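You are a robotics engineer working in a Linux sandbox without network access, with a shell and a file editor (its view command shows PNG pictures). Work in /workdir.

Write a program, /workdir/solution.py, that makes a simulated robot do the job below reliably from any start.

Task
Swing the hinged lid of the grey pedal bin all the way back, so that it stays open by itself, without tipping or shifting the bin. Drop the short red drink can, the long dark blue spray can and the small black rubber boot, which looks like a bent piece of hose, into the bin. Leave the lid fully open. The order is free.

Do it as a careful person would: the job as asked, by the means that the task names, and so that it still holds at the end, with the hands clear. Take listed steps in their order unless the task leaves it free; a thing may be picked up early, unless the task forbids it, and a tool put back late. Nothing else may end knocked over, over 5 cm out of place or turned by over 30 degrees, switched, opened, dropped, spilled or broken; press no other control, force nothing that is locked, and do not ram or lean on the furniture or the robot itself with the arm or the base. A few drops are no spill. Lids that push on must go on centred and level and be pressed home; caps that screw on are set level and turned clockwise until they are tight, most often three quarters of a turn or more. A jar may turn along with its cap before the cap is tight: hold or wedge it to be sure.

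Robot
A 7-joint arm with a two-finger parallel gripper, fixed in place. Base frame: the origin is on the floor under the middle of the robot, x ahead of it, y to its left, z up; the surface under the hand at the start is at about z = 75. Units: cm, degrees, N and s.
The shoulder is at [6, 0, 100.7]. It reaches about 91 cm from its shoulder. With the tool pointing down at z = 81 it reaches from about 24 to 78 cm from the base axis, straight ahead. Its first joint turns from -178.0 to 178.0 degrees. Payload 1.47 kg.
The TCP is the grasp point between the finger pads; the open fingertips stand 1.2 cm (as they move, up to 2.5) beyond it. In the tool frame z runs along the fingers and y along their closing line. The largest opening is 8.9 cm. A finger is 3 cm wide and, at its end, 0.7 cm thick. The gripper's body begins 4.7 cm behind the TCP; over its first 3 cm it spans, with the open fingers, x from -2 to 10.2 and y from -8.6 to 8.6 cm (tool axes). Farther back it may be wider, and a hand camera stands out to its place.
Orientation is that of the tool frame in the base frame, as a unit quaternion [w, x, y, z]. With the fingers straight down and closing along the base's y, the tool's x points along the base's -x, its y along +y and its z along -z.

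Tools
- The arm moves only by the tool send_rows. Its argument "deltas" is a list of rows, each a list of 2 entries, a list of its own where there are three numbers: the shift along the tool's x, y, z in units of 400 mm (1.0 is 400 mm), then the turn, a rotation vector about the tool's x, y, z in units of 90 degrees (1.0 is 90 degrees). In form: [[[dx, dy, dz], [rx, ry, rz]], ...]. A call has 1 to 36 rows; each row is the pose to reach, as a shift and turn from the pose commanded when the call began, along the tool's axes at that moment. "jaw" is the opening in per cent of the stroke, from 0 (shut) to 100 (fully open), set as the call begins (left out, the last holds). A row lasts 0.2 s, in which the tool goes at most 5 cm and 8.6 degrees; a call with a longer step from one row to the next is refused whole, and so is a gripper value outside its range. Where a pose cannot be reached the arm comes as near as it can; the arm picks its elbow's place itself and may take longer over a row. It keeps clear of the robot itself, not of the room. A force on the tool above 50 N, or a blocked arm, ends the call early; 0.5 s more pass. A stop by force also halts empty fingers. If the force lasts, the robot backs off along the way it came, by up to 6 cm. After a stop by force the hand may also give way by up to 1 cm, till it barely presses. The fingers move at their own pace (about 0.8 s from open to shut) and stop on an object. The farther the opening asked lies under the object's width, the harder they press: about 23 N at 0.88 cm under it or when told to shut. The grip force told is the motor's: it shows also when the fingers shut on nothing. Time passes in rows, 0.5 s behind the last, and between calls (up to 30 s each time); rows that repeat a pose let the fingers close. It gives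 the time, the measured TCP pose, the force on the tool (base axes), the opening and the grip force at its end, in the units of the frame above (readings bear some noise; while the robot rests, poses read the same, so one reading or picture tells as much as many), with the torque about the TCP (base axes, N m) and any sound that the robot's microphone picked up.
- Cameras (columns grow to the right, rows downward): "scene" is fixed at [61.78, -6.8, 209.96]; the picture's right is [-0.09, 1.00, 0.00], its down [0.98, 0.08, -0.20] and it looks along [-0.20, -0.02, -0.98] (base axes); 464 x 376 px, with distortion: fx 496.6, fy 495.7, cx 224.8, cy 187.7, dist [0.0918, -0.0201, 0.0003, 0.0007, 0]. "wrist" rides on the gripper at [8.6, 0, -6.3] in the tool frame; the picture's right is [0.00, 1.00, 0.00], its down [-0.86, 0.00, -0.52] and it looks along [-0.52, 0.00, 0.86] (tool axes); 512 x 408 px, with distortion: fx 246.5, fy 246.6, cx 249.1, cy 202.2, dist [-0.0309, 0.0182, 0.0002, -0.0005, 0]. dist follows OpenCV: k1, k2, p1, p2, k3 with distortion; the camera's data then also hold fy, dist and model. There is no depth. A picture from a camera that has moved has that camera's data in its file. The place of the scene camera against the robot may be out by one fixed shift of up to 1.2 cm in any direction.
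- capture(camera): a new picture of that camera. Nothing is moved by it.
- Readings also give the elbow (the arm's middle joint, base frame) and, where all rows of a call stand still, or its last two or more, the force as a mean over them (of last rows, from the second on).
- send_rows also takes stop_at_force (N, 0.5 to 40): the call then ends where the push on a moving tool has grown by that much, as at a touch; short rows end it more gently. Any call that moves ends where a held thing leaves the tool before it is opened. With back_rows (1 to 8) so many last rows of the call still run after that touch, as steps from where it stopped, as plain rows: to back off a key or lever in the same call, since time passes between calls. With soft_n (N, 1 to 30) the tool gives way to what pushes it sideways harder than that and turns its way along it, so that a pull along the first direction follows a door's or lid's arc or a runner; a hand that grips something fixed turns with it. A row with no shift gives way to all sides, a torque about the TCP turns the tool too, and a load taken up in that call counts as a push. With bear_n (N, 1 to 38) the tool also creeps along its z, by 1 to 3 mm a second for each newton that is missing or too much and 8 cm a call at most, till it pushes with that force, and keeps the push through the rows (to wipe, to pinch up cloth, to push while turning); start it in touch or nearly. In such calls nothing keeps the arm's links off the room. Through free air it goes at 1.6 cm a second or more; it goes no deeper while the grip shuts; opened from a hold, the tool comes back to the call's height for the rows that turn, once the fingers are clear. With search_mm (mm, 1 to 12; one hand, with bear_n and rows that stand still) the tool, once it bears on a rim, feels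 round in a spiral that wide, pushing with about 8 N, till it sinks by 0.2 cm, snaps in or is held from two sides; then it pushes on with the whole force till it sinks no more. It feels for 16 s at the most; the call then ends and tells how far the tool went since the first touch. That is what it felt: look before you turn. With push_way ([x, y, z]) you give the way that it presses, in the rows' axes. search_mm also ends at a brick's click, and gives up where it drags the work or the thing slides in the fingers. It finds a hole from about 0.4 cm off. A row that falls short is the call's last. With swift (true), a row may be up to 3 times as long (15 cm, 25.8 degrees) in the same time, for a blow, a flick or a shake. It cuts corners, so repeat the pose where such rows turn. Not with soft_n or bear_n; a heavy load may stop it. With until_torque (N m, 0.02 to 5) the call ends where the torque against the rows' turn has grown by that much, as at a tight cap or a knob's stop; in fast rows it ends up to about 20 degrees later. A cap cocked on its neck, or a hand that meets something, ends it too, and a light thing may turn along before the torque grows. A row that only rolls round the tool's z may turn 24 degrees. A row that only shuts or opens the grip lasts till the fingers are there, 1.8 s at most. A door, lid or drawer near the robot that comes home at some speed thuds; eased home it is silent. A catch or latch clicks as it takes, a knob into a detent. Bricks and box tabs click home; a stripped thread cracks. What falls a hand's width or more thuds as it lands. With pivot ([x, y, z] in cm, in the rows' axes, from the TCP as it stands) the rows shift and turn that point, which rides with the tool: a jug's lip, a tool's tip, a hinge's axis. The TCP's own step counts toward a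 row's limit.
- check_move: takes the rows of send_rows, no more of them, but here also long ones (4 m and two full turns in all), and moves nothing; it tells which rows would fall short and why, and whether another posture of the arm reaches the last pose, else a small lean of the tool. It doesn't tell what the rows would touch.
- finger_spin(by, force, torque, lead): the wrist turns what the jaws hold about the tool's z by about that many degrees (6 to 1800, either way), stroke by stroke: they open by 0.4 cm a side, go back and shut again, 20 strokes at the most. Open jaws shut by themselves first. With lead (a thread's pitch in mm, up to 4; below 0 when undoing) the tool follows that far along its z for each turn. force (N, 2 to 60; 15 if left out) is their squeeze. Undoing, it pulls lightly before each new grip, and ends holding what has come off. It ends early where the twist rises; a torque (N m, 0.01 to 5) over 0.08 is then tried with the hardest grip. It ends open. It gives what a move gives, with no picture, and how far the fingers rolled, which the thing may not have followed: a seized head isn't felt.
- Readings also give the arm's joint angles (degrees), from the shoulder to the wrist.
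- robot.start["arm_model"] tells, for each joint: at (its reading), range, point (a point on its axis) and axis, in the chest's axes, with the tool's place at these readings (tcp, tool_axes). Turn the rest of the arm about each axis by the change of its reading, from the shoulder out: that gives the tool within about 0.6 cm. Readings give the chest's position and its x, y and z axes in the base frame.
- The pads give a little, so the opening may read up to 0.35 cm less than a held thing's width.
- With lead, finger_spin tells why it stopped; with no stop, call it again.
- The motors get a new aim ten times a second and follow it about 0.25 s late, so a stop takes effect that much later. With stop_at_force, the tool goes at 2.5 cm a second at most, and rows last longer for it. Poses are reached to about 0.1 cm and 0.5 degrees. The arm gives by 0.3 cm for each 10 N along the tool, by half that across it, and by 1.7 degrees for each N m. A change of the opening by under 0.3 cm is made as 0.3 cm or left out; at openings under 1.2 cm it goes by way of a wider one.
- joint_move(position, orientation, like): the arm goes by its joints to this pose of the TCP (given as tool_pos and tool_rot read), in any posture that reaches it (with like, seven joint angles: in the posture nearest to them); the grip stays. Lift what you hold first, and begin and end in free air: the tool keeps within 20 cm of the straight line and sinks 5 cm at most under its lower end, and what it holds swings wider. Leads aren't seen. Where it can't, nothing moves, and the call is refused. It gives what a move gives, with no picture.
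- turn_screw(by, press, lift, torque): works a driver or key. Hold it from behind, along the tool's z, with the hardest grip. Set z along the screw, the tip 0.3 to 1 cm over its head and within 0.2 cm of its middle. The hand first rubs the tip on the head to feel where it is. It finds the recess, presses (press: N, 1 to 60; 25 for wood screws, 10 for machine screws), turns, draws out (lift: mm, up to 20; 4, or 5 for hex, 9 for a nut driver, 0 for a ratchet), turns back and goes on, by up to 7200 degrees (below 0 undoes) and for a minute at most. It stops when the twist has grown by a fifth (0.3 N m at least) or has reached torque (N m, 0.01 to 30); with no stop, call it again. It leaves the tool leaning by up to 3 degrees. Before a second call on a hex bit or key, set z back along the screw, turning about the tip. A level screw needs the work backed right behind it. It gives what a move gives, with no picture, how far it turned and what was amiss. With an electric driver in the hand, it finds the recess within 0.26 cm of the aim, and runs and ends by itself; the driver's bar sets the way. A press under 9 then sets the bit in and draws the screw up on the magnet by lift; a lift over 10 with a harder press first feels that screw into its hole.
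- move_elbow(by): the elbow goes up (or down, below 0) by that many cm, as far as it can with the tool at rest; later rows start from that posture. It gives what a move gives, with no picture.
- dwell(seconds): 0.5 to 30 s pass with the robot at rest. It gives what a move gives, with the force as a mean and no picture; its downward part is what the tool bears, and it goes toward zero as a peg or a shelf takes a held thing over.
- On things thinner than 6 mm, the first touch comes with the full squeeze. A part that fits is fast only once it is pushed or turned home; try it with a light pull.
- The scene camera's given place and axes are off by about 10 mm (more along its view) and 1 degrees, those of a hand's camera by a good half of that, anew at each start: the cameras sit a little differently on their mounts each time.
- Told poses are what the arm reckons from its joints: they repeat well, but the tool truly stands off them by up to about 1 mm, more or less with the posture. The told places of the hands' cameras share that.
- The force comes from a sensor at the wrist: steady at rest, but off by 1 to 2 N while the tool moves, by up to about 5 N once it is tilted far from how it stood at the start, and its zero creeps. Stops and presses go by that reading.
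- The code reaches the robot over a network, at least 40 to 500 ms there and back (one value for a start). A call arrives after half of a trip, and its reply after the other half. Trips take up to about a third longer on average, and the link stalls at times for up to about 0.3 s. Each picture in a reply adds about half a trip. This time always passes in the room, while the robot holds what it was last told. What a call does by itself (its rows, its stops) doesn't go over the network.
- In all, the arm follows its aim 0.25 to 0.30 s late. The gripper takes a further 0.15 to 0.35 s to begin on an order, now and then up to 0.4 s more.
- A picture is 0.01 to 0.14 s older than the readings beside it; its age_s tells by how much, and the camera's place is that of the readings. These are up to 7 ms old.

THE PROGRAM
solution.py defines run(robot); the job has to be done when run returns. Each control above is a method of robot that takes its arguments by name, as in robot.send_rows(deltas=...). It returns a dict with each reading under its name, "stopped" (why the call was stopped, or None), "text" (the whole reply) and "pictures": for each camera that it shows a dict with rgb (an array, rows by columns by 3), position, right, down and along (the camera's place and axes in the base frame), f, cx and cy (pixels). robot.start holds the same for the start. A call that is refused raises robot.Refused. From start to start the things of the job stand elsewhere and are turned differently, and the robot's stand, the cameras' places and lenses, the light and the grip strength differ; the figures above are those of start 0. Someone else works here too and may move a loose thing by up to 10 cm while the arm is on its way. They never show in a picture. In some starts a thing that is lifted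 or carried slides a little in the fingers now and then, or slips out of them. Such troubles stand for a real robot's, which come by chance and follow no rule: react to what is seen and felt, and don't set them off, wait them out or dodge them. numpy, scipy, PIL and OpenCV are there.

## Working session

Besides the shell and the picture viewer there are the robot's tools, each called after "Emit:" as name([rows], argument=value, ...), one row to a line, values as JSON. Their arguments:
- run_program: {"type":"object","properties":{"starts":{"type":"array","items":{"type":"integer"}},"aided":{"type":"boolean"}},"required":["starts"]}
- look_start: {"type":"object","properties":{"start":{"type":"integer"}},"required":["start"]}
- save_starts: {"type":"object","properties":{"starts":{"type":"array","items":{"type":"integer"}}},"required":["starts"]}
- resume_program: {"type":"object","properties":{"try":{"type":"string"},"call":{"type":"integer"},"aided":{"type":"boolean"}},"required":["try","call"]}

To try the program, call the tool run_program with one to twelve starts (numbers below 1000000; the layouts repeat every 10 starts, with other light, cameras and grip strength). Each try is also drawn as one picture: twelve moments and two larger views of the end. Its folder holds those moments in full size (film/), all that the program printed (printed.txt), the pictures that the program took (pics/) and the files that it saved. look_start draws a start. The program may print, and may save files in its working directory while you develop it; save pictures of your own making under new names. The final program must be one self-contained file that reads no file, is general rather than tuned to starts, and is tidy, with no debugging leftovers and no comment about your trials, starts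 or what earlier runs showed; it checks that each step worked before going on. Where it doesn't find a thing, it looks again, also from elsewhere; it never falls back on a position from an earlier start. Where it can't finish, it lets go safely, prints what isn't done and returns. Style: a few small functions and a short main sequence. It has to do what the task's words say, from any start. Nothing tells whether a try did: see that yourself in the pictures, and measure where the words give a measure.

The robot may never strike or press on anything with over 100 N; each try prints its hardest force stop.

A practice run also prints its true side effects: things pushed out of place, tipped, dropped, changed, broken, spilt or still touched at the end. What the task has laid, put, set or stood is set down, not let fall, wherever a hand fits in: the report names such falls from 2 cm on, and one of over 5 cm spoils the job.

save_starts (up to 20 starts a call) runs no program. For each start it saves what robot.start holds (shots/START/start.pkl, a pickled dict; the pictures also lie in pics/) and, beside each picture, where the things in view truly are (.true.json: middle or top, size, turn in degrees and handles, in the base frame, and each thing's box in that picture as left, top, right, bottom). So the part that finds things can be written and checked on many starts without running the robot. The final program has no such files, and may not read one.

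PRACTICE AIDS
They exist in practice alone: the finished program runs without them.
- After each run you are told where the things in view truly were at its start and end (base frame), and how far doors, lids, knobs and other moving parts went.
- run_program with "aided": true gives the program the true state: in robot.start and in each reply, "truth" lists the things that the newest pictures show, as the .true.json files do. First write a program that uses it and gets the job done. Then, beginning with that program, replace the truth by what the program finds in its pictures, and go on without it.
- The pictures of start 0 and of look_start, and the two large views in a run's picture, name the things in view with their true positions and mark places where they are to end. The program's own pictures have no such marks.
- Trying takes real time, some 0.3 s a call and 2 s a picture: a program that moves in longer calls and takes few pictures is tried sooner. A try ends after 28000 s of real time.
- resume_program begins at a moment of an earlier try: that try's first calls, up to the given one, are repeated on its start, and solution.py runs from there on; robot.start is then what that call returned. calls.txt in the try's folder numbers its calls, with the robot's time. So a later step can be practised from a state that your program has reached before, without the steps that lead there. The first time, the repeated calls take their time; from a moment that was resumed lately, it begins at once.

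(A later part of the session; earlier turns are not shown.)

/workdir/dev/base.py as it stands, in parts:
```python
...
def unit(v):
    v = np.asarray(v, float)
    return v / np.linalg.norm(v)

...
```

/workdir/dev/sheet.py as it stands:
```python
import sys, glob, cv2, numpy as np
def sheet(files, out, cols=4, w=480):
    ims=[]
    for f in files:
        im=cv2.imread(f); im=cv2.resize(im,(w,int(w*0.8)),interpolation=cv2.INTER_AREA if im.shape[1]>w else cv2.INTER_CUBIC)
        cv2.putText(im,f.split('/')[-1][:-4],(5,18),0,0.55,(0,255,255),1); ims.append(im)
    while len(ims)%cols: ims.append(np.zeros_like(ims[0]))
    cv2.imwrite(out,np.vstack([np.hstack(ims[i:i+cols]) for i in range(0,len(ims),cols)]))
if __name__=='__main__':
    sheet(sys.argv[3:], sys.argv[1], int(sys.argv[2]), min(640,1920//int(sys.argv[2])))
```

Emit:
run_program(starts=[0], aided=true)

```text
start 0: the program ran to its end; ended at 76 s after 60 calls; force stops 0; side effects: none; picture: runs/003_start0/film.png
truly, at the start (base frame, cm): pedal bin lid middle [59.9, -25.0, 111.3], turned to -0.0 degrees (shut 0.0, open 94.0); drink can middle [41.4, 12.1, 78.2], turned 74.0 degrees; bent boot middle [53.3, 11.2, 76.4], turned 128.0 degrees; spray can middle [65.7, 19.2, 77.8], turned 73.0 degrees
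truly, at the end (base frame, cm): pedal bin lid middle [73.9, -25.0, 122.5], turned to 89.9 degrees (shut 0.0, open 94.0); drink can middle [41.4, 12.1, 78.2], turned 74.0 degrees; waste bin top [60.0, -25.0, 77.4], turned -90.0 degrees; bent boot middle [53.3, 11.2, 76.4], turned 128.0 degrees; spray can middle [65.7, 19.2, 77.8], turned 73.0 degrees; casing middle [71.2, 49.0, 75.9], turned -95.0 degrees; basin middle [96.6, 36.3, 81.0], turned -90.0 degrees
truly, parts that move: pedal bin lid turns from 0 (shut) to 94 (open) degrees: -0 at the start, -0 to 89.9 on the way, 89.9 at the end; pedal turns from 0 (shut) to 6 (open) degrees: -0 at the start, -0 to -0 on the way, -0 at the end
44.] F=[-1.1, 0.3, 0.1] gap=8.89 stop=None pics=[] []
plan [-16.68 -11.29 -15.9  105.53  22.28  52.75 -41.63] True
jmove t=46.2 p=[ 54.21 -25.02 120.07] z=[ 0.64  0.   -0.77] q=[-14. -12. -18. 106.  22.  53. -41.] F=[-1.1, 0.3, 0.1] gap=8.89 stop=None pics=[] []
plan [-19.9  -45.65 -24.75 128.68  22.43  53.51 -51.35] True
jmove t=49.4 p=[ 36.34 -24.98 124.11] z=[ 0.82 -0.   -0.57] q=[-20. -46. -25. 129.  22.  53. -51.] F=[-0.8, 0.2, 0.2] gap=8.89 stop=None pics=[] []
plan [  6.63 -56.6    4.11 130.27  -3.33  66.8   10.34] True
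jmove t=51.6 p=[ 36.37   5.07 124.15] z=[ 0.65  0.   -0.76] q=[  6. -57.   4. 130.  -3.  66.  10.] F=[-0.8, 0.3, 0.3] gap=8.89 stop=None pics=[] []
plan [ 29.13 -20.58  -8.76 126.5   -3.19  73.88 -52.2 ] True
jmove t=54.2 p=[ 41.46  12.1  103.17] z=[ 0. -0. -1.] q=[ 28. -20.  -8. 127.  -3.  74. -53.] F=[-0.1, -0.1, 0.3] gap=8.89 stop=None pics=[] []
rows t=56.2 p=[41.35 12.1  90.23] z=[-0.  0. -1.] q=[ 27. -14.  -8. 142.  -2.  51. -54.] F=[-0.6, 0.0, 0.4] gap=8.89 stop=None pics=[] ["joints allow a turn about the tool's z of: [240.0, -130.0]"]
rows t=58.5 p=[ 41.38  12.15 103.16] z=[-0. -0. -1.] q=[ 27. -20.  -7. 126.  -2.  74. -53.] F=[-0.4, -0.5, 0.2] gap=8.89 stop=None pics=[] ["joints allow a turn about the tool's z of: [240.0, -130.0]"]
plan [  3.18   1.68  10.29 107.24  -0.32  71.11  65.57] True
jmove t=62.7 p=[ 53.28  11.18 101.37] z=[-0.  0. -1.] q=[ 14.   2.  -1. 107.   0.  71.  65.] F=[-0.3, -0.1, 0.3] gap=8.89 stop=None pics=[] []
rows t=64.7 p=[53.33 11.2  88.5 ] z=[ 0.   -0.01 -1.  ] q=[ 14.   9.  -0. 121.  -0.  51.  66.] F=[-0.1, -0.2, 0.7] gap=8.89 stop=None pics=[] ["joints allow a turn about the tool's z of: [110.0, -240.0]"]
rows t=67.0 p=[ 53.29  11.15 101.28] z=[-0.  0. -1.] q=[ 14.   2.  -0. 107.   0.  71.  65.] F=[0.1, -0.1, -0.3] gap=8.89 stop=None pics=[] ["joints allow a turn about the tool's z of: [110.0, -240.0]"]
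plan [ 21.77  33.13  -6.46  61.44   3.54  85.61 -56.92] True
jmove t=70.4 p=[ 65.68  19.18 102.8 ] z=[ 0. -0. -1.] q=[ 20.  33.  -4.  62.   2.  85. -56.] F=[-0.2, -0.3, 0.0] gap=8.89 stop=None pics=[] []
rows t=72.5 p=[65.71 19.25 89.82] z=[ 0. -0. -1.] q=[ 22.  34.  -5.  81.   3.  65. -57.] F=[-0.1, -0.1, 0.2] gap=8.89 stop=None pics=[] ["joints allow a turn about the tool's z of: [250.0, -130.0]"]
rows t=75.7 p=[ 65.78  19.15 102.68] z=[ 0.  0. -1.] q=[ 20.  33.  -4.  61.   2.  86. -56.] F=[0.0, -0.3, 0.3] gap=8.89 stop=None pics=[] ["joints allow a turn about the tool's z of: [240.0, -130.0]"]
```

```bash
cd /workdir && cut -c1-175 runs/003_start0/printed.txt | head -48; python3 dev/sheet.py tmp/s.png 5 $(ls runs/003_start0/pics/*.png | tail -n +4)
```

```text
start t=0.0 p=[ 43.01  -5.49 122.98] z=[ 0. -0. -1.] q=[  96.  -44.  -51.   81.  -40.  123. -150.] F=[0.0, 0.0, 0.0] gap=8.89 stop=None pics=['scene', 'wrist'] []
plan [-19.53 -46.9  -25.48 132.34  22.2   51.01 -52.44] True
jmove t=3.7 p=[ 36.28 -25.03 122.06] z=[ 0.82  0.   -0.57] q=[-20. -47. -25. 132.  23.  51. -53.] F=[-0.8, 0.3, 0.2] gap=8.89 stop=None pics=[] []
plan [-23.71 -57.24   3.72 144.85  -3.56  37.62   8.18] True
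jmove t=6.3 p=[ 40.3  -13.   122.17] z=[ 0.73 -0.37 -0.57] q=[-24. -57.   4. 145.  -4.  38.   9.] F=[-0.5, 0.0, 0.2] gap=8.89 stop=None pics=[] []
plan [-19.46   5.54 -55.87  87.36  58.95  99.36 -97.25] True
jmove t=9.7 p=[ 40.32 -37.03 122.15] z=[ 0.73  0.37 -0.57] q=[-26.   5. -49.  87.  58.  99. -97.] F=[-1.3, 0.5, -0.4] gap=8.89 stop=None pics=[] []
plan [-21.5  -26.6  -17.64 111.02  18.43  63.54 -43.26] True
jmove t=12.1 p=[ 43.28 -24.96 124.08] z=[ 0.64  0.   -0.77] q=[-21. -27. -18. 111.  18.  64. -43.] F=[-0.5, 0.2, 0.0] gap=8.89 stop=None pics=[] []
plan [  2.45 -64.97 -47.18 158.99  24.88  13.67 -70.17] True
jmove t=14.6 p=[ 38.29 -24.95 112.14] z=[ 0.97  0.   -0.26] q=[  2. -65. -47. 159.  26.  14. -71.] F=[-1.3, 0.4, -0.1] gap=8.89 stop=None pics=[] []
rows t=16.6 p=[ 38.95 -25.04 106.27] z=[ 0.99  0.   -0.17] q=[ 12. -73. -62. 166.  25.   1. -84.] F=[-0.9, 1.0, -0.6] gap=0.0 stop=None pics=[] ["joints allow a turn about the
rows t=19.0 p=[ 44.2  -24.97 106.85] z=[ 0.98  0.   -0.17] q=[ 28. -70. -65. 160.  25. -10. -83.] F=[-1.8, 0.6, 0.0] gap=0.0 stop=None pics=[] ["joints allow a turn about the 
rows t=21.8 p=[ 44.92 -25.03 115.16] z=[ 0.99 -0.   -0.14] q=[ 25. -64. -53. 153.  27.  -4. -74.] F=[-2.2, 0.7, -1.2] gap=0.0 stop=None pics=[] ["joints allow a turn about the
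{'name': 'pedal bin lid', 'centre': [60.6, -25.0, 114.3], 'handles': [[47.1, -25.0, 116.4]], 'moves': 'turns', 'axis': [0.0, 1.0, 0.0], 'pivot': [72.5, -25.0, 109.9], 'now': 1
rows t=25.4 p=[ 53.39 -24.97 127.77] z=[ 1.    0.   -0.03] q=[ 42. -50. -53. 132.  29.  -6. -66.] F=[-2.1, 0.2, -1.2] gap=0.0 stop=None pics=[] ["joints allow a turn about the
{'name': 'pedal bin lid', 'centre': [65.2, -25.0, 120.3], 'handles': [[55.4, -25.0, 129.7]], 'moves': 'turns', 'axis': [0.0, 1.0, 0.0], 'pivot': [72.5, -25.0, 109.9], 'now': 4
rows t=28.4 p=[ 63.15 -24.99 132.73] z=[1.   0.   0.04] q=[ 68. -42. -68. 112.  27. -10. -65.] F=[-1.8, 0.5, -0.7] gap=0.0 stop=None pics=[] ["joints allow a turn about the to
{'name': 'pedal bin lid', 'centre': [70.4, -25.0, 122.4], 'handles': [[65.5, -25.0, 135.2]], 'moves': 'turns', 'axis': [0.0, 1.0, 0.0], 'pivot': [72.5, -25.0, 109.9], 'now': 7
rows t=31.0 p=[ 65.61 -25.   133.46] z=[1.   0.   0.06] q=[ 76. -42. -73. 106.  26. -10. -66.] F=[-1.8, 0.1, -0.6] gap=0.0 stop=None pics=[] ["joints allow a turn about the to
{'name': 'pedal bin lid', 'centre': [71.7, -25.0, 122.6], 'handles': [[68.2, -25.0, 135.7]], 'moves': 'turns', 'axis': [0.0, 1.0, 0.0], 'pivot': [72.5, -25.0, 109.9], 'now': 8
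rows t=32.9 p=[ 67.09 -24.99 133.54] z=[ 1.   -0.    0.07] q=[ 81. -42. -76. 104.  25. -12. -66.] F=[-2.0, 0.6, -0.4] gap=0.0 stop=None pics=[] ["joints allow a turn about the
{'name': 'pedal bin lid', 'centre': [72.5, -25.0, 122.6], 'handles': [[69.7, -25.0, 136.0]], 'moves': 'turns', 'axis': [0.0, 1.0, 0.0], 'pivot': [72.5, -25.0, 109.9], 'now': 8
rows t=34.9 p=[ 68.31 -24.98 133.66] z=[ 1.   -0.    0.07] q=[ 84. -42. -78. 101.  25. -12. -66.] F=[-1.6, 0.5, -0.2] gap=0.0 stop=None pics=[] ["joints allow a turn about the
{'name': 'pedal bin lid', 'centre': [73.1, -25.0, 122.6], 'handles': [[71.0, -25.0, 136.1]], 'moves': 'turns', 'axis': [0.0, 1.0, 0.0], 'pivot': [72.5, -25.0, 109.9], 'now': 8
rows t=36.9 p=[ 69.68 -25.02 133.64] z=[1.   0.01 0.09] q=[ 89. -43. -81.  98.  24. -12. -66.] F=[-2.2, 0.5, -0.5] gap=0.0 stop=None pics=[] ["joints allow a turn about the to
{'name': 'pedal bin lid', 'centre': [73.9, -25.0, 122.5], 'handles': [[72.7, -25.0, 136.1]], 'moves': 'turns', 'axis': [0.0, 1.0, 0.0], 'pivot': [72.5, -25.0, 109.9], 'now': 8
rows t=38.6 p=[ 57.64 -24.99 133.65] z=[1.   0.   0.09] q=[ 57. -48. -58. 121.  24. -11. -64.] F=[-1.9, 0.4, -0.9] gap=8.5 stop=None pics=[] ["joints allow a turn about the to
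{'name': 'pedal bin lid', 'centre': [73.9, -25.0, 122.5], 'handles': [[72.7, -25.0, 136.1]], 'moves': 'turns', 'axis': [0.0, 1.0, 0.0], 'pivot': [72.5, -25.0, 109.9], 'now': 8
plan [-19.53 -46.9  -25.48 132.34  22.2   51.01 -52.44] True
jmove t=41.9 p=[ 36.3  -24.96 122.08] z=[ 0.82  0.   -0.57] q=[-19. -47. -26. 132.  22.  51. -52.] F=[-1.0, 0.7, 0.3] gap=8.89 stop=None pics=[] []
plan [-16.38 -23.21 -19.02 114.64  22.54  51.71 -44.83] True
jmove t=44.5 p=[ 48.26 -24.98 122.1 ] z=[ 0.71 -0.   -0.71] q=[-16. -23. -19. 115.  22.  52. -44.] F=[-1.1, 0.3, 0.1] gap=8.89 stop=None pics=[] []
plan [-16.68 -11.29 -15.9  105.53  22.28  52.75 -41.63] True
jmove t=46.2 p=[ 54.21 -25.02 120.07] z=[ 0.64  0.   -0.77] q=[-14. -12. -18. 106.  22.  53. -41.] F=[-1.1, 0.3, 0.1] gap=8.89 stop=None pics=[] []
plan [-19.9  -45.65 -24.75 128.68  22.43  53.51 -51.35] True
jmove t=49.4 p=[ 36.34 -24.98 124.11] z=[ 0.82 -0.   -0.57] q=[-20. -46. -25. 129.  22.  53. -51.] F=[-0.8, 0.2, 0.2] gap=8.89 stop=None pics=[] []
plan [  6.63 -56.6    4.11 130.27  -3.33  66.8   10.34] True
jmove t=51.6 p=[ 36.37   5.07 124.15] z=[ 0.65  0.   -0.76] q=[  6. -57.   4. 130.  -3.  66.  10.] F=[-0.8, 0.3, 0.3] gap=8.89 stop=None pics=[] []
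plan [ 29.13 -20.58  -8.76 126.5   -3.19  73.88 -52.2 ] True
jmove t=54.2 p=[ 41.46  12.1  103.17] z=[ 0. -0. -1.] q=[ 28. -20.  -8. 127.  -3.  74. -53.] F=[-0.1, -0.1, 0.3] gap=8.89 stop=None pics=[] []
rows t=56.2 p=[41.35 12.1  90.23] z=[-0.  0. -1.] q=[ 27. -14.  -8. 142.  -2.  51. -54.] F=[-0.6, 0.0, 0.4] gap=8.89 stop=None pics=[] ["joints allow a turn about the tool's z
rows t=58.5 p=[ 41.38  12.15 103.16] z=[-0. -0. -1.] q=[ 27. -20.  -7. 126.  -2.  74. -53.] F=[-0.4, -0.5, 0.2] gap=8.89 stop=None pics=[] ["joints allow a turn about the tool
plan [  3.18   1.68  10.29 107.24  -0.32  71.11  65.57] True
jmove t=62.7 p=[ 53.28  11.18 101.37] z=[-0.  0. -1.] q=[ 14.   2.  -1. 107.   0.  71.  65.] F=[-0.3, -0.1, 0.3] gap=8.89 stop=None pics=[] []
rows t=64.7 p=[53.33 11.2  88.5 ] z=[ 0.   -0.01 -1.  ] q=[ 14.   9.  -0. 121.  -0.  51.  66.] F=[-0.1, -0.2, 0.7] gap=8.89 stop=None pics=[] ["joints allow a turn about the t
rows t=67.0 p=[ 53.29  11.15 101.28] z=[-0.  0. -1.] q=[ 14.   2.  -0. 107.   0.  71.  65.] F=[0.1, -0.1, -0.3] gap=8.89 stop=None pics=[] ["joints allow a turn about the tool
plan [ 21.77  33.13  -6.46  61.44   3.54  85.61 -56.92] True
```

View /workdir/tmp/s.png

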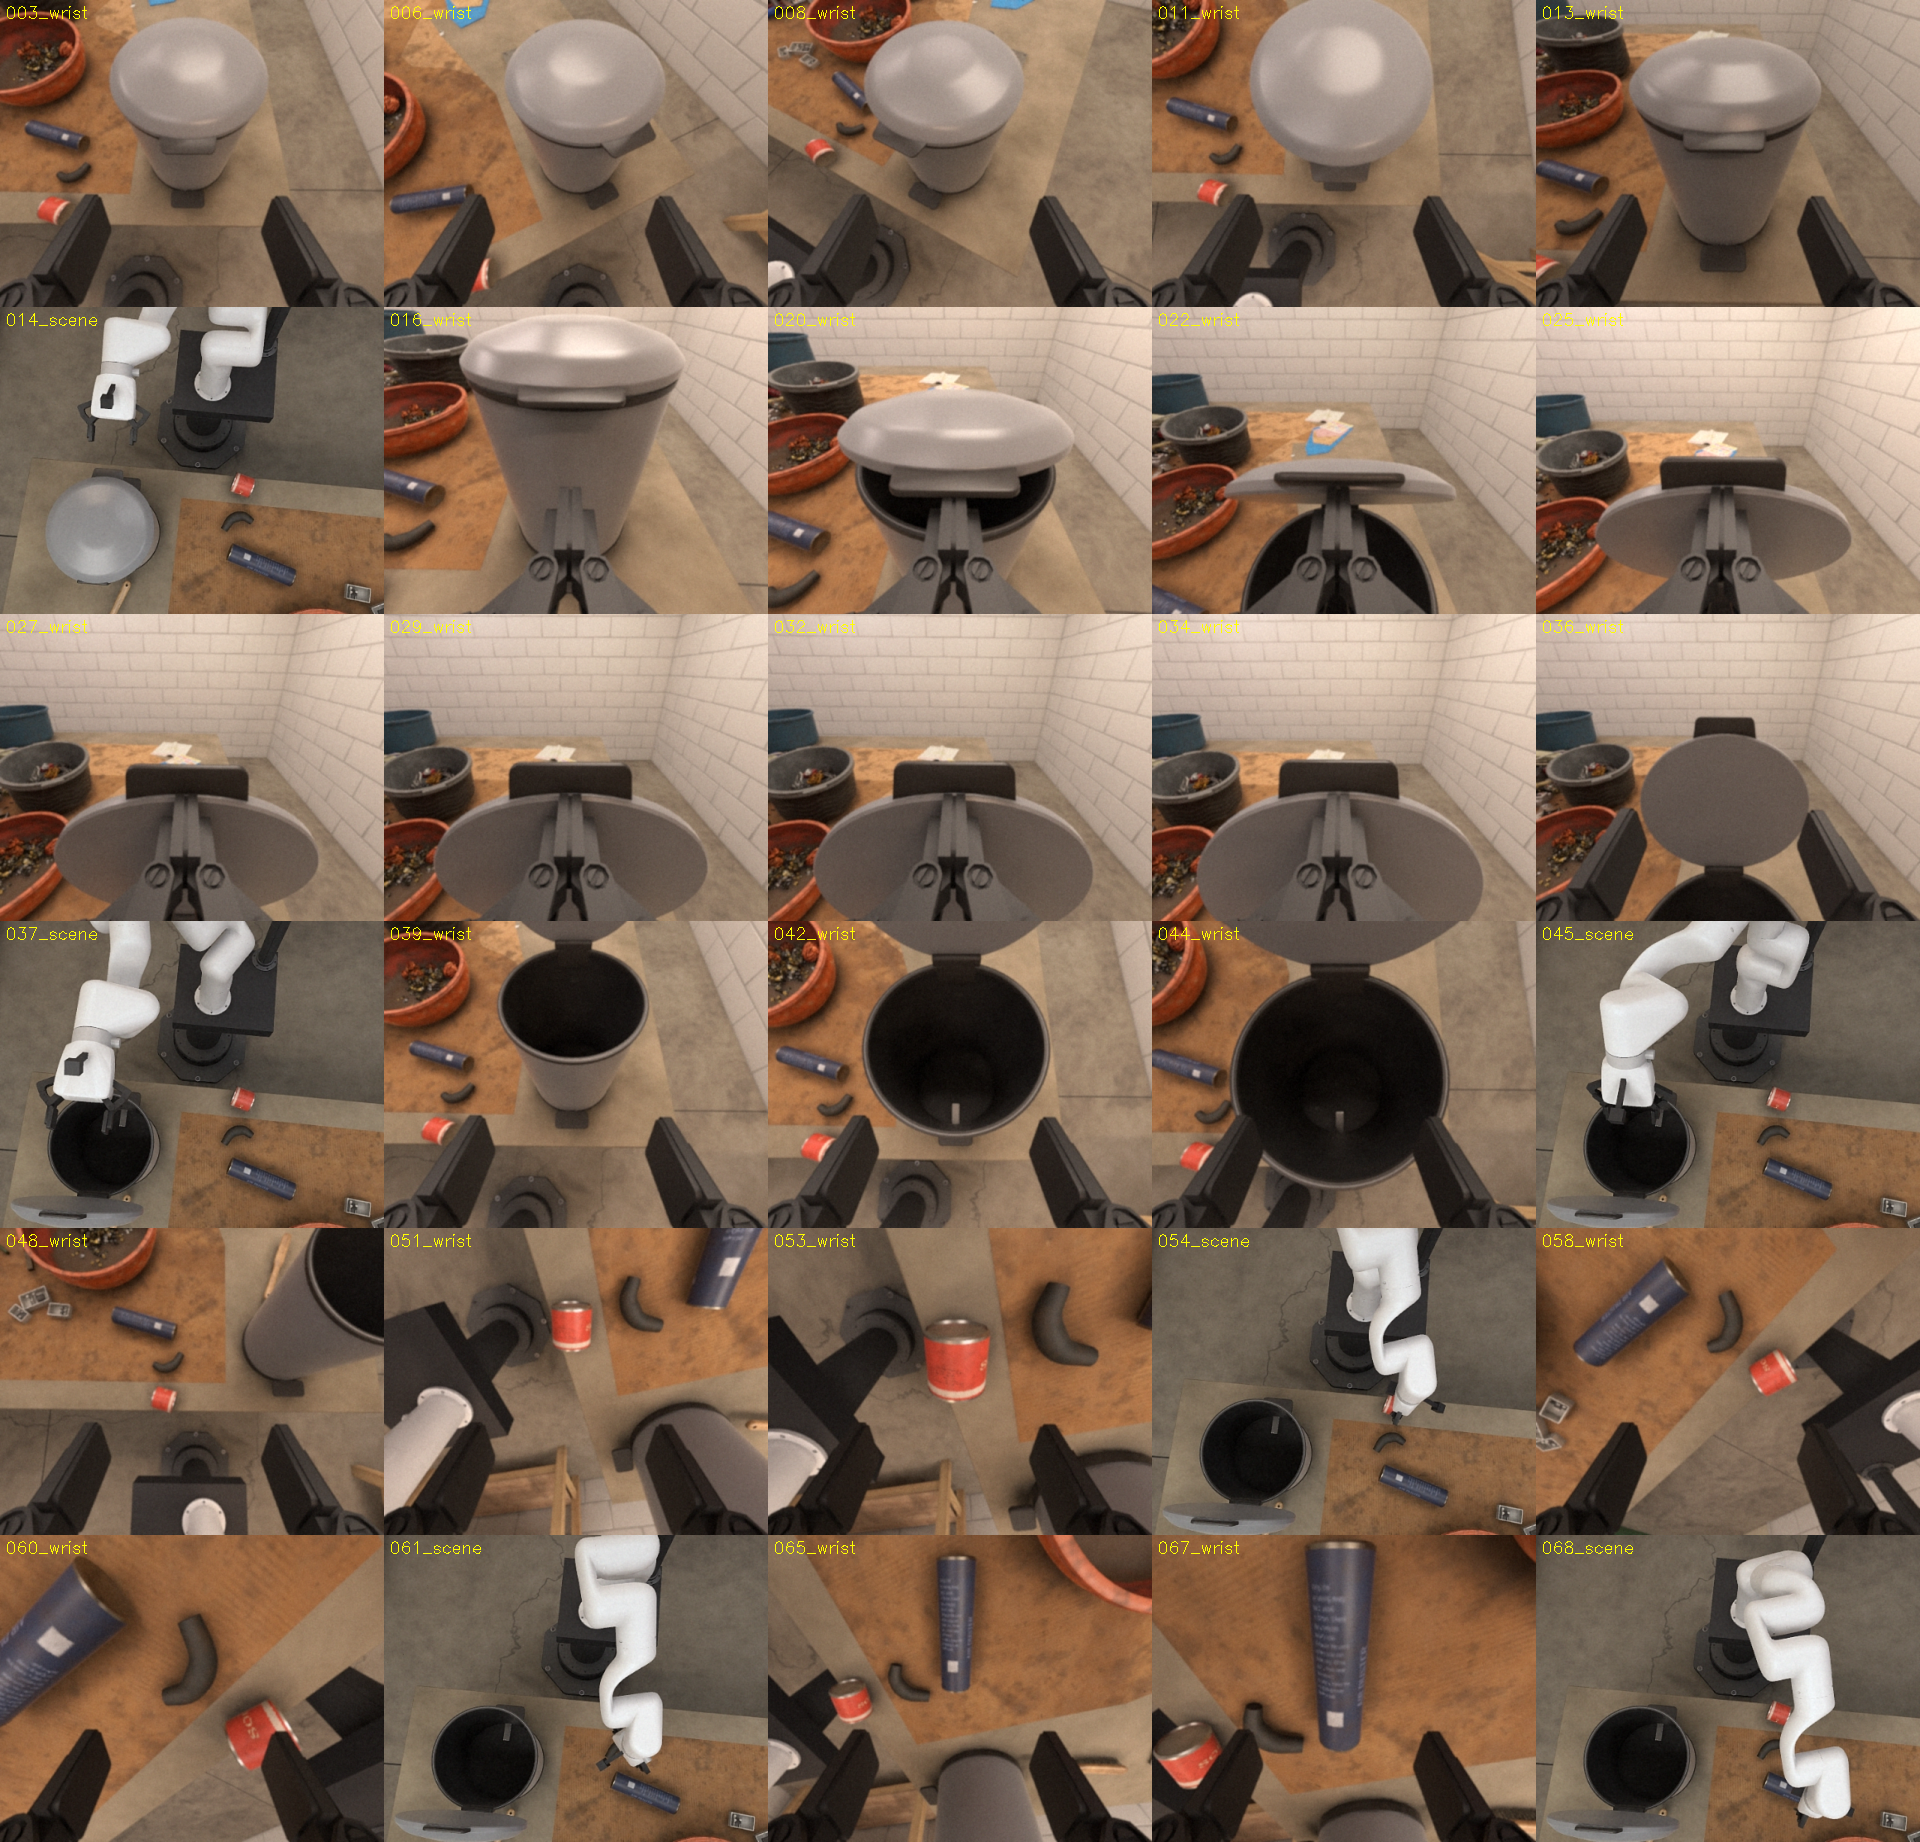

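```bash
cd /workdir && cat > dev/vis0.py <<'E'
import glob, itertools, time
from scipy.optimize import least_squares, minimize
def load(run, pat='wrist'):
    return [pickle.load(open(f,'rb')) for f in sorted(glob.glob(f'{run}/snap_*{pat}*.pkl'))]
class View:
    def __init__(s, pic, mount=np.zeros(6)):
        s.pic=pic; s.rgb=np.asarray(pic['rgb'])
        s.K=np.array([[pic['f'],0,pic['cx']],[0,pic.get('fy',pic['f']),pic['cy']],[0,0,1]]); s.dist=np.array(pic.get('dist',np.zeros(5)),float)
        s.R0=np.column_stack([pic['right'],pic['down'],pic['along']]); s.p0=np.array(pic['position']); s.set(mount)
    def set(s,m):
        s.p=s.p0+s.R0@m[:3]; s.R=s.R0@Rot.from_rotvec(np.radians(m[3:])).as_matrix(); return s
    def project(s,P):
        c=(np.asarray(P,float)-s.p)@s.R; z=np.maximum(c[...,2],1e-3); x,y=c[...,0]/z,c[...,1]/z
        r=x*x+y*y; k1,k2,p1,p2,k3=s.dist; g=1+r*(k1+r*(k2+r*k3))
        return np.stack([s.K[0,0]*(x*g+2*p1*x*y+p2*(r+2*x*x))+s.K[0,2], s.K[1,1]*(y*g+2*p2*x*y+p1*(r+2*y*y))+s.K[1,2]],-1)
    def local(s,px):
        n=cv2.undistortPoints(np.asarray(px,float).reshape(-1,1,2),s.K,s.dist).reshape(-1,2)
        n=np.c_[n,np.ones(len(n))]; return n/np.linalg.norm(n,axis=1,keepdims=True)
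    def rays(s,px): return s.local(px)@s.R.T
    def hit(s,px,z):
        d=s.rays(px); return s.p+d*((z-s.p[2])/d[:,2:])
def calibrate(views, verbose=True):
    sift=cv2.SIFT_create(contrastThreshold=0.015); F=[sift.detectAndCompute(cv2.cvtColor(v.rgb,cv2.COLOR_RGB2GRAY),None) for v in views]
    pairs=[]
    for i,j in itertools.combinations(range(len(views)),2):
        ms=[m for m,n in cv2.BFMatcher().knnMatch(F[i][1],F[j][1],k=2) if m.distance<0.75*n.distance]
        if not ms: continue
        a=np.array([F[i][0][m.queryIdx].pt for m in ms]); b=np.array([F[j][0][m.trainIdx].pt for m in ms])
        k=np.linalg.norm(a-b,axis=1)>3
        if k.sum()>3: pairs.append((i,j,views[i].local(a[k]),views[j].local(b[k])))
    def res(m):
        for v in views: v.set(m)
        out=[]
        for i,j,a,b in pairs:
            A,B=a@views[i].R.T,b@views[j].R.T; t=unit(views[j].p-views[i].p)
            na,nb=np.cross(t,A),np.cross(t,B)
            out.append(246*np.sum(na*B,1)/np.sqrt((na**2).sum(1)+(nb**2).sum(1)))
        return np.r_[np.concatenate(out), m*0.7]
    m=np.zeros(6)
    for sc in (3,1,0.4): 
        r=least_squares(res,m,loss='cauchy',f_scale=sc); m=r.x
    e=res(m)[:-6]
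    if verbose: print('mount',m,'n',len(e),'inl',(abs(e)<1).sum(),'rms',e[abs(e)<1].std().round(2),'sd',0.35*np.sqrt(np.diag(np.linalg.inv(r.jac.T@r.jac))))
    return m
E
cat > tmp/c1.py <<'E'
exec(open('dev/base.py').read()); exec(open('dev/vis0.py').read())
S=load('runs/003_start0'); print(len(S))
V=[View(s['pic']) for s in S]
t=time.time()
calibrate(V[:3]); print(time.time()-t); calibrate(V[:5]); calibrate([V[i] for i in (0,1,2,17)]); calibrate(V[17:]); calibrate(V[:5]+V[13:])
import pickle
st=pickle.load(open('shots/0/start.pkl','rb'))
calibrate([View(st['pictures']['wrist'])]+V[:3])
calibrate([View(st['pictures']['wrist'])]+[V[0],V[17]])
E
python3 tmp/c1.py
```

```text
24
mount [-0.25 -0.59  0.11 -0.42 -0.06 -0.06] n 230 inl 121 rms 0.34 sd [0.23 0.87 0.53 0.13 0.2  0.44]
0.3067808151245117
mount [-0.08  0.14  0.79 -0.4  -0.22 -0.42] n 663 inl 335 rms 0.37 sd [0.07 0.15 0.22 0.1  0.06 0.08]
mount [-0.21 -0.12 -0.05 -0.45 -0.1  -0.09] n 390 inl 210 rms 0.34 sd [0.13 0.3  0.41 0.12 0.1  0.19]
mount [ 0.02  0.    0.55 -0.51 -0.3  -0.6 ] n 803 inl 293 rms 0.45 sd [0.03 0.06 0.06 0.05 0.06 0.08]
mount [ 0.05  0.02  0.59 -0.48 -0.34 -0.45] n 5584 inl 1984 rms 0.37 sd [0.01 0.02 0.02 0.02 0.02 0.02]
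mount [ 0.27 -0.07  0.31 -0.49 -0.46 -0.96] n 474 inl 305 rms 0.35 sd [0.09 0.07 0.43 0.03 0.05 0.22]
mount [ 0.11  0.16 -0.08 -0.47 -0.42 -0.12] n 231 inl 156 rms 0.34 sd [0.11 0.08 0.45 0.03 0.08 0.25]
```

```bash
cd /workdir && cat > tmp/c2.py <<'E'
exec(open('dev/base.py').read()); exec(open('dev/vis0.py').read())
S=load('runs/003_start0')
m=np.array([0.05,0.02,0.59,-0.48,-0.34,-0.45])
V=[View(s['pic'],m) for s in S]
def circ(r,z,a0=0,a1=360,n=90):
    a=np.radians(np.linspace(a0,a1,n)); return np.c_[r*np.cos(a),r*np.sin(a),np.full(n,z)]
def poly(*P,n=8): return np.vstack([np.linspace(a,b,n) for a,b in zip(P,P[1:])])
C=np.array([60,-25,0])
M=[circ(12.6,110),circ(12.2,75.5,90,270,45),poly((-12,4,110.4),(-14.9,4,110.4),(-14.9,-4,110.4),(-12,-4,110.4)),poly((-12,4,79),(-17,4,79),(-17,-4,79),(-12,-4,79))]
out=[]
for i in (0,1,3,4,14,15):
    v=V[i]; k=3
    im=cv2.resize(v.rgb[:,:,::-1],None,fx=k,fy=k,interpolation=cv2.INTER_CUBIC)
    for c in M:
        for p in v.project(c+C): cv2.circle(im,tuple(np.round((p+0.5)*k-0.5).astype(int)),1,(0,255,0),-1)
    x=int(v.project(C+[0,0,105])[0]*k)
    out.append(im[:1000,max(0,x-400):max(0,x-400)+800])
cv2.imwrite('tmp/z.png',cv2.resize(np.vstack([np.hstack(out[:3]),np.hstack(out[3:])]),None,fx=0.8,fy=0.8,interpolation=cv2.INTER_AREA))
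mx=np.median([v.rgb for v in V[:5]+V[14:]],axis=0).astype(np.uint8)
mx=np.max([v.rgb for v in V[:5]+V[14:]],axis=0).astype(np.uint8)
cv2.imwrite('tmp/f.png',cv2.resize(mx[230:,:,::-1],None,fx=3.5,fy=3.5,interpolation=cv2.INTER_CUBIC))
E
python3 tmp/c2.py
```

```text
(no output)
```

View /workdir/tmp/z.png

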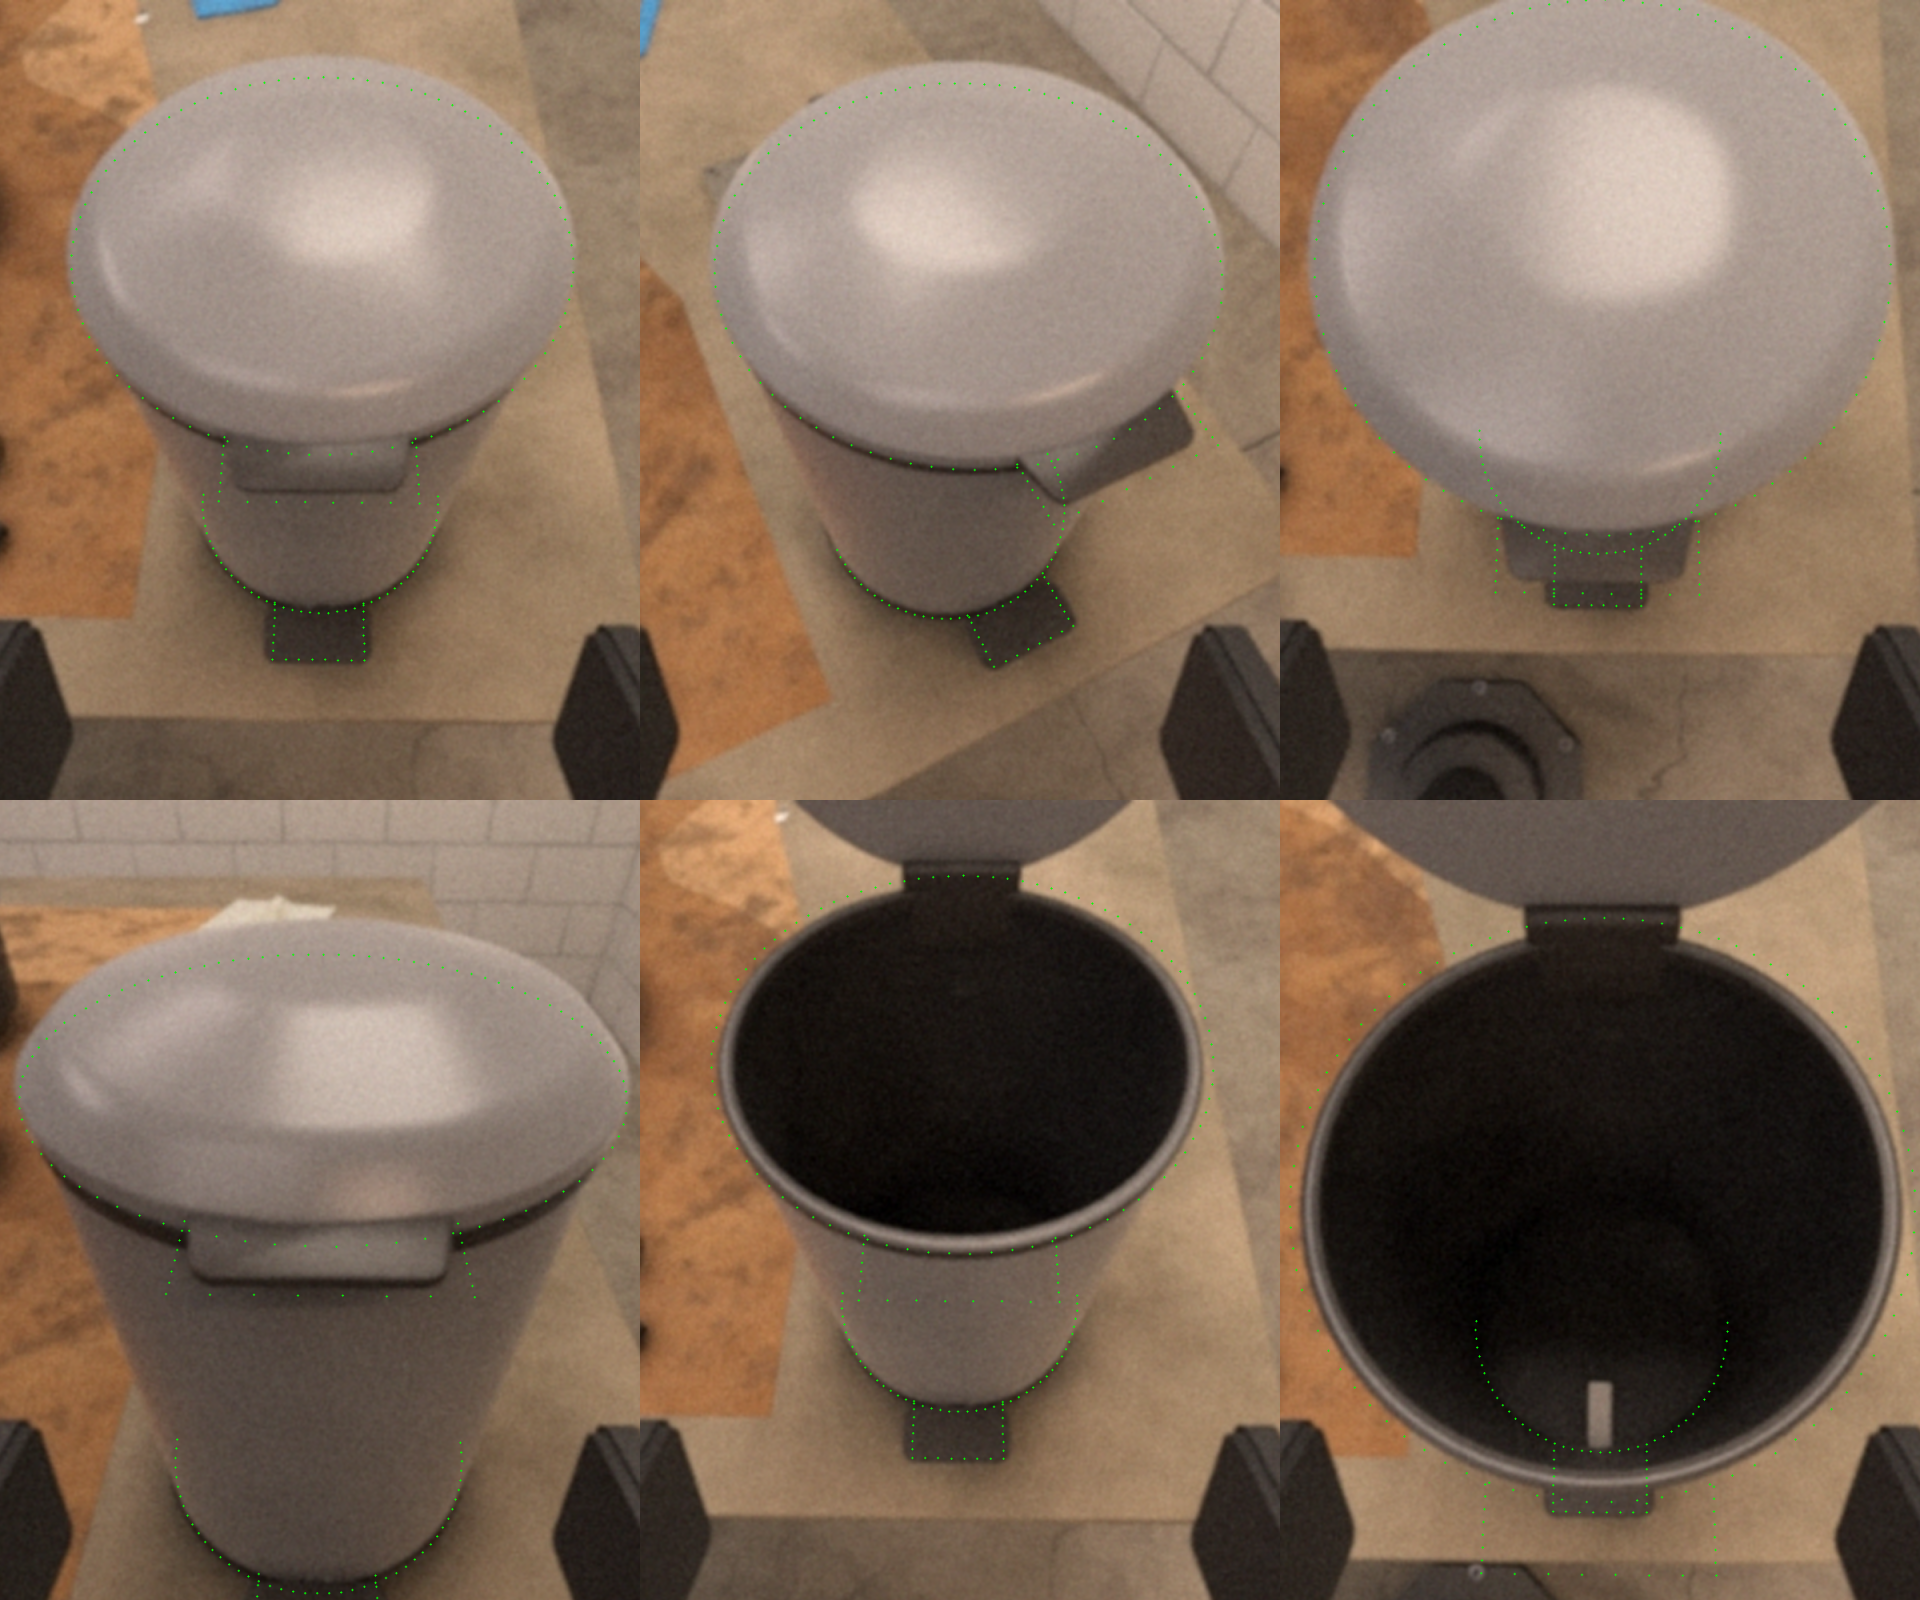

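View /workdir/tmp/f.png

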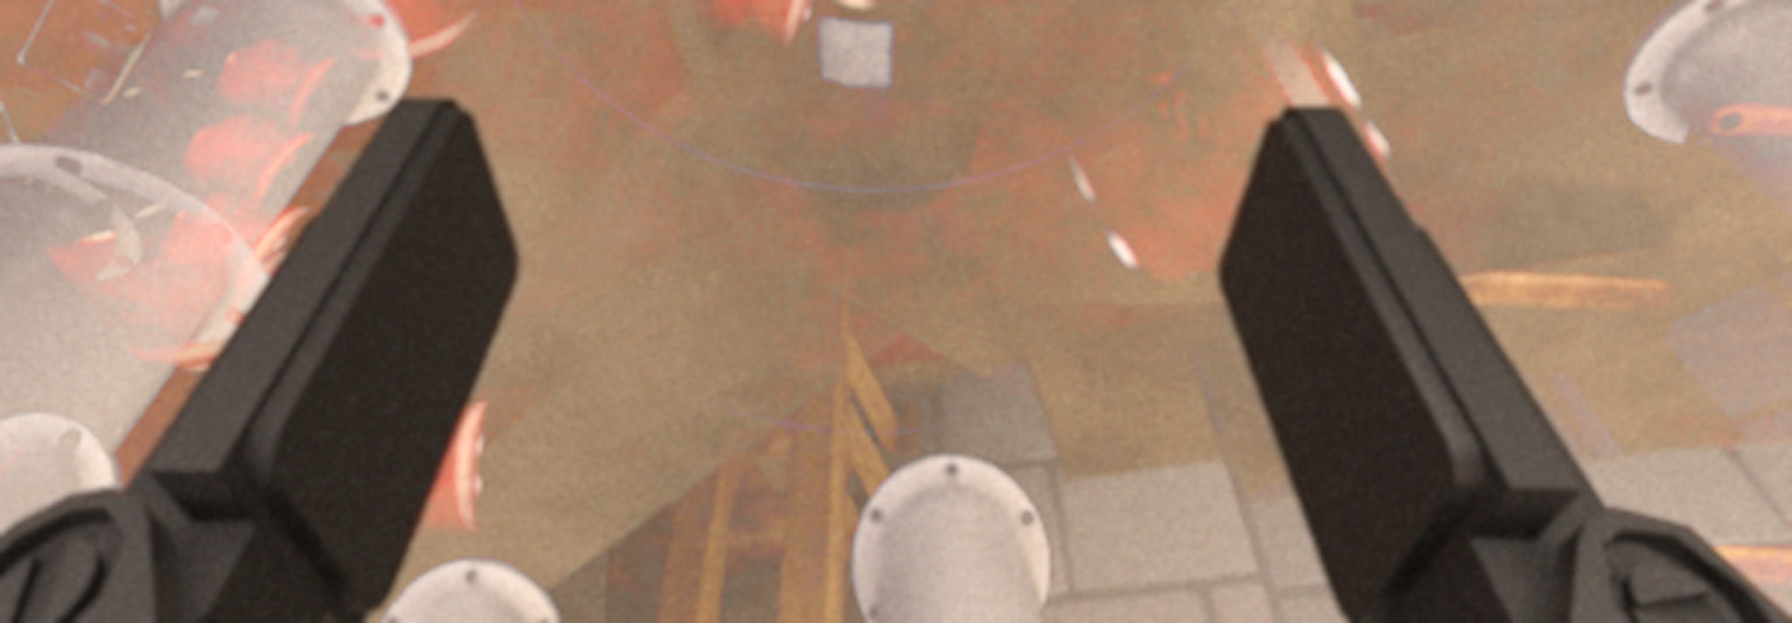

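```bash
cd /workdir && cat > tmp/c3.py <<'E'
exec(open('dev/base.py').read()); exec(open('dev/vis0.py').read())
from scipy.ndimage import map_coordinates
S=load('runs/003_start0')
m=np.array([0.05,0.02,0.59,-0.48,-0.34,-0.45])
V=[View(s['pic'],m) for s in S]
for i in (0,1,18):
    s=S[i]; print('cam in tool', s['R'].T@(V[i].p0-s['p']), (s['R'].T@V[i].R0).round(4).tolist())
s=S[0]; v=V[0]
o=s['R'].T@(v.p-s['p'])
def bp(px,ax,val):
    px=(np.array(px)+0.5)/3.5-0.5+[0,230]; d=v.rays(px)[0]@s['R']; return o+d*(val-o[ax])/d[ax]
for n,a,b in (('inner top',(470,115),(1272,122)),('inner low',(517,262),(1220,270)),('inner back',(390,590),(1338,605))):
    print(n,bp(a,1,-4.445),bp(b,1,4.445))
for n,a,b in (('tip outer',(403,100),(1340,108)),('tip in',(453,100),(1290,108)),('outer back',(150,455),(1590,495))):
    print(n,bp(a,0,1.5),bp(b,0,1.5))
def circ(r,z,a0=0,a1=360,n=90):
    a=np.radians(np.linspace(a0,a1,n)); return np.c_[r*np.cos(a),r*np.sin(a),np.full(n,z)]
def line(a,b,n=12): return np.linspace(a,b,n)
C=np.array([60,-25,0])
for v in V: v.L=np.log(cv2.GaussianBlur(v.rgb.astype(np.float32),(0,0),0.8)+10)
def edge(v,P,sign=0):
    p=v.project(P+C); t=np.gradient(p,axis=0); n=t[:,::-1]*[1,-1]/np.linalg.norm(t,axis=1,keepdims=True)
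    f=lambda q: np.stack([map_coordinates(v.L[...,c],q[:,::-1].T,order=1,mode='nearest') for c in range(3)],1)
    g=f(p+n)-f(p-n)
    return np.linalg.norm(g,axis=1).mean() if sign==0 else sign*g.mean()
def fit(name,fn,x0,ids,sign=0,span=0.8):
    import itertools
    f=lambda x:-np.mean([edge(V[i],c,sign) for i in ids for c in fn(*x)])
    g=[np.array(x0)+np.r_[d,np.zeros(len(x0)-len(d))] for d in itertools.product(np.arange(-span,span+.01,0.2),repeat=min(2,len(x0)))]
    r=minimize(f,min(g,key=f),method='Nelder-Mead',options=dict(initial_simplex=None,xatol=0.005)); print(name,r.x,-r.fun)
fit('lid front lower edge',lambda r,z:[circ(r,z,125,155,20),circ(r,z,205,235,20)],[12.4,109.8],[0,4,5],0)
fit('lid sides',lambda r,z:[circ(r,z,70,110,20),circ(r,z,250,290,20)],[12.6,110],[0,1,2,3],0)
fit('lid back',lambda r,z:[circ(r,z,-50,50,40)],[11,112],[0,1,2,4],0,1.6)
fit('lid all top view',lambda r,z:[circ(r,z,40,320,80)],[12.6,110],[3],0)
for sg in (1,-1):
  fit(f'mouth {sg}',lambda r,z,x,y:[circ(r,z)+[x,y,0]],[11.6,109.3,0,0],[14,15,16],sg)
  fit(f'tab front {sg}',lambda x,z:[line((x,3,z),(x,-3,z))],[-14.5,110.1],[0,3,4,5],sg)
  fit(f'pedal front {sg}',lambda x,z:[line((x,3,z),(x,-3,z))],[-17.2,79],[0,1,2,3,4,14,15],sg)
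  fit(f'tab side {sg}',lambda y,z:[line((-12.5,y,z),(-14,y,z)),line((-14,-y,z),(-12.5,-y,z))],[3.6,110.1],[0,1,2,3,4],sg)
  fit(f'pedal side {sg}',lambda y,z:[line((-13,y,z),(-16.5,y,z)),line((-16.5,-y,z),(-13,-y,z))],[4.4,79],[0,1,2,4,14],sg)
  fit(f'foot {sg}',lambda r,z:[circ(r,z,130,155,20),circ(r,z,205,230,20)],[12.2,76],[0,4,14],sg)
  fit(f'lidlow {sg}',lambda r,z:[circ(r,z,125,155,20),circ(r,z,205,235,20)],[12.4,109.5],[0,4,5],sg)
E
python3 tmp/c3.py
```

```text
cam in tool [ 8.67 -0.04 -6.33] [[0.0023, -0.8562, -0.5168], [1.0, 0.0031, -0.0008], [0.0022, -0.5168, 0.8562]]
cam in tool [ 8.6   0.01 -6.31] [[0.001, -0.856, -0.5169], [0.9999, 0.0038, -0.0043], [0.0056, -0.5168, 0.8561]]
cam in tool [ 8.65 -0.06 -6.37] [[0.0016, -0.8569, -0.5155], [1.0, 0.0009, 0.0017], [-0.0009, -0.5155, 0.8569]]
inner top [ 1.42 -4.45  0.91] [1.26 4.45 1.11]
inner low [-1.07 -4.45  0.86] [-1.38  4.45  1.11]
inner back [-1.23 -4.45 -2.49] [-1.53  4.45 -2.39]
tip outer [ 1.5  -5.23  1.04] [1.5  5.14 1.09]
tip in [ 1.5  -4.68  1.05] [1.5  4.58 1.09]
outer back [ 1.5  -5.36 -2.64] [ 1.5   5.21 -2.76]
lid front lower edge [ 12.35 108.86] 0.47205591201782227
lid sides [ 12.41 111.  ] 0.2912036180496216
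lid back [ 10.72 112.36] 0.18322879076004028
lid all top view [ 12.46 110.88] 0.22858484089374542
mouth 1 [ 12.14 109.52   0.     0.  ] 0.05907682701945305
tab front 1 [-14.34 110.5 ] 0.2803970277309418
pedal front 1 [-11.85  77.64] 0.24124951660633087
tab side 1 [  3.63 110.9 ] 0.033800024539232254
pedal side 1 [ 3.96 78.29] -0.0055326418951153755
foot 1 [11.96 76.37] 0.34707072377204895
lidlow 1 [ 12.3  109.69] 0.2361343950033188
mouth -1 [ 11.49 109.69  -0.     0.  ] 0.46137627959251404
tab front -1 [-14.25 109.87] 0.14339837431907654
pedal front -1 [-17.41  78.75] 0.22908343374729156
tab side -1 [  3.71 110.13] 0.06275380402803421
pedal side -1 [ 4.78 78.72] 0.18106523156166077
foot -1 [12.66 76.67] 0.16442830860614777
lidlow -1 [ 12.33 108.84] 0.25847315788269043
```

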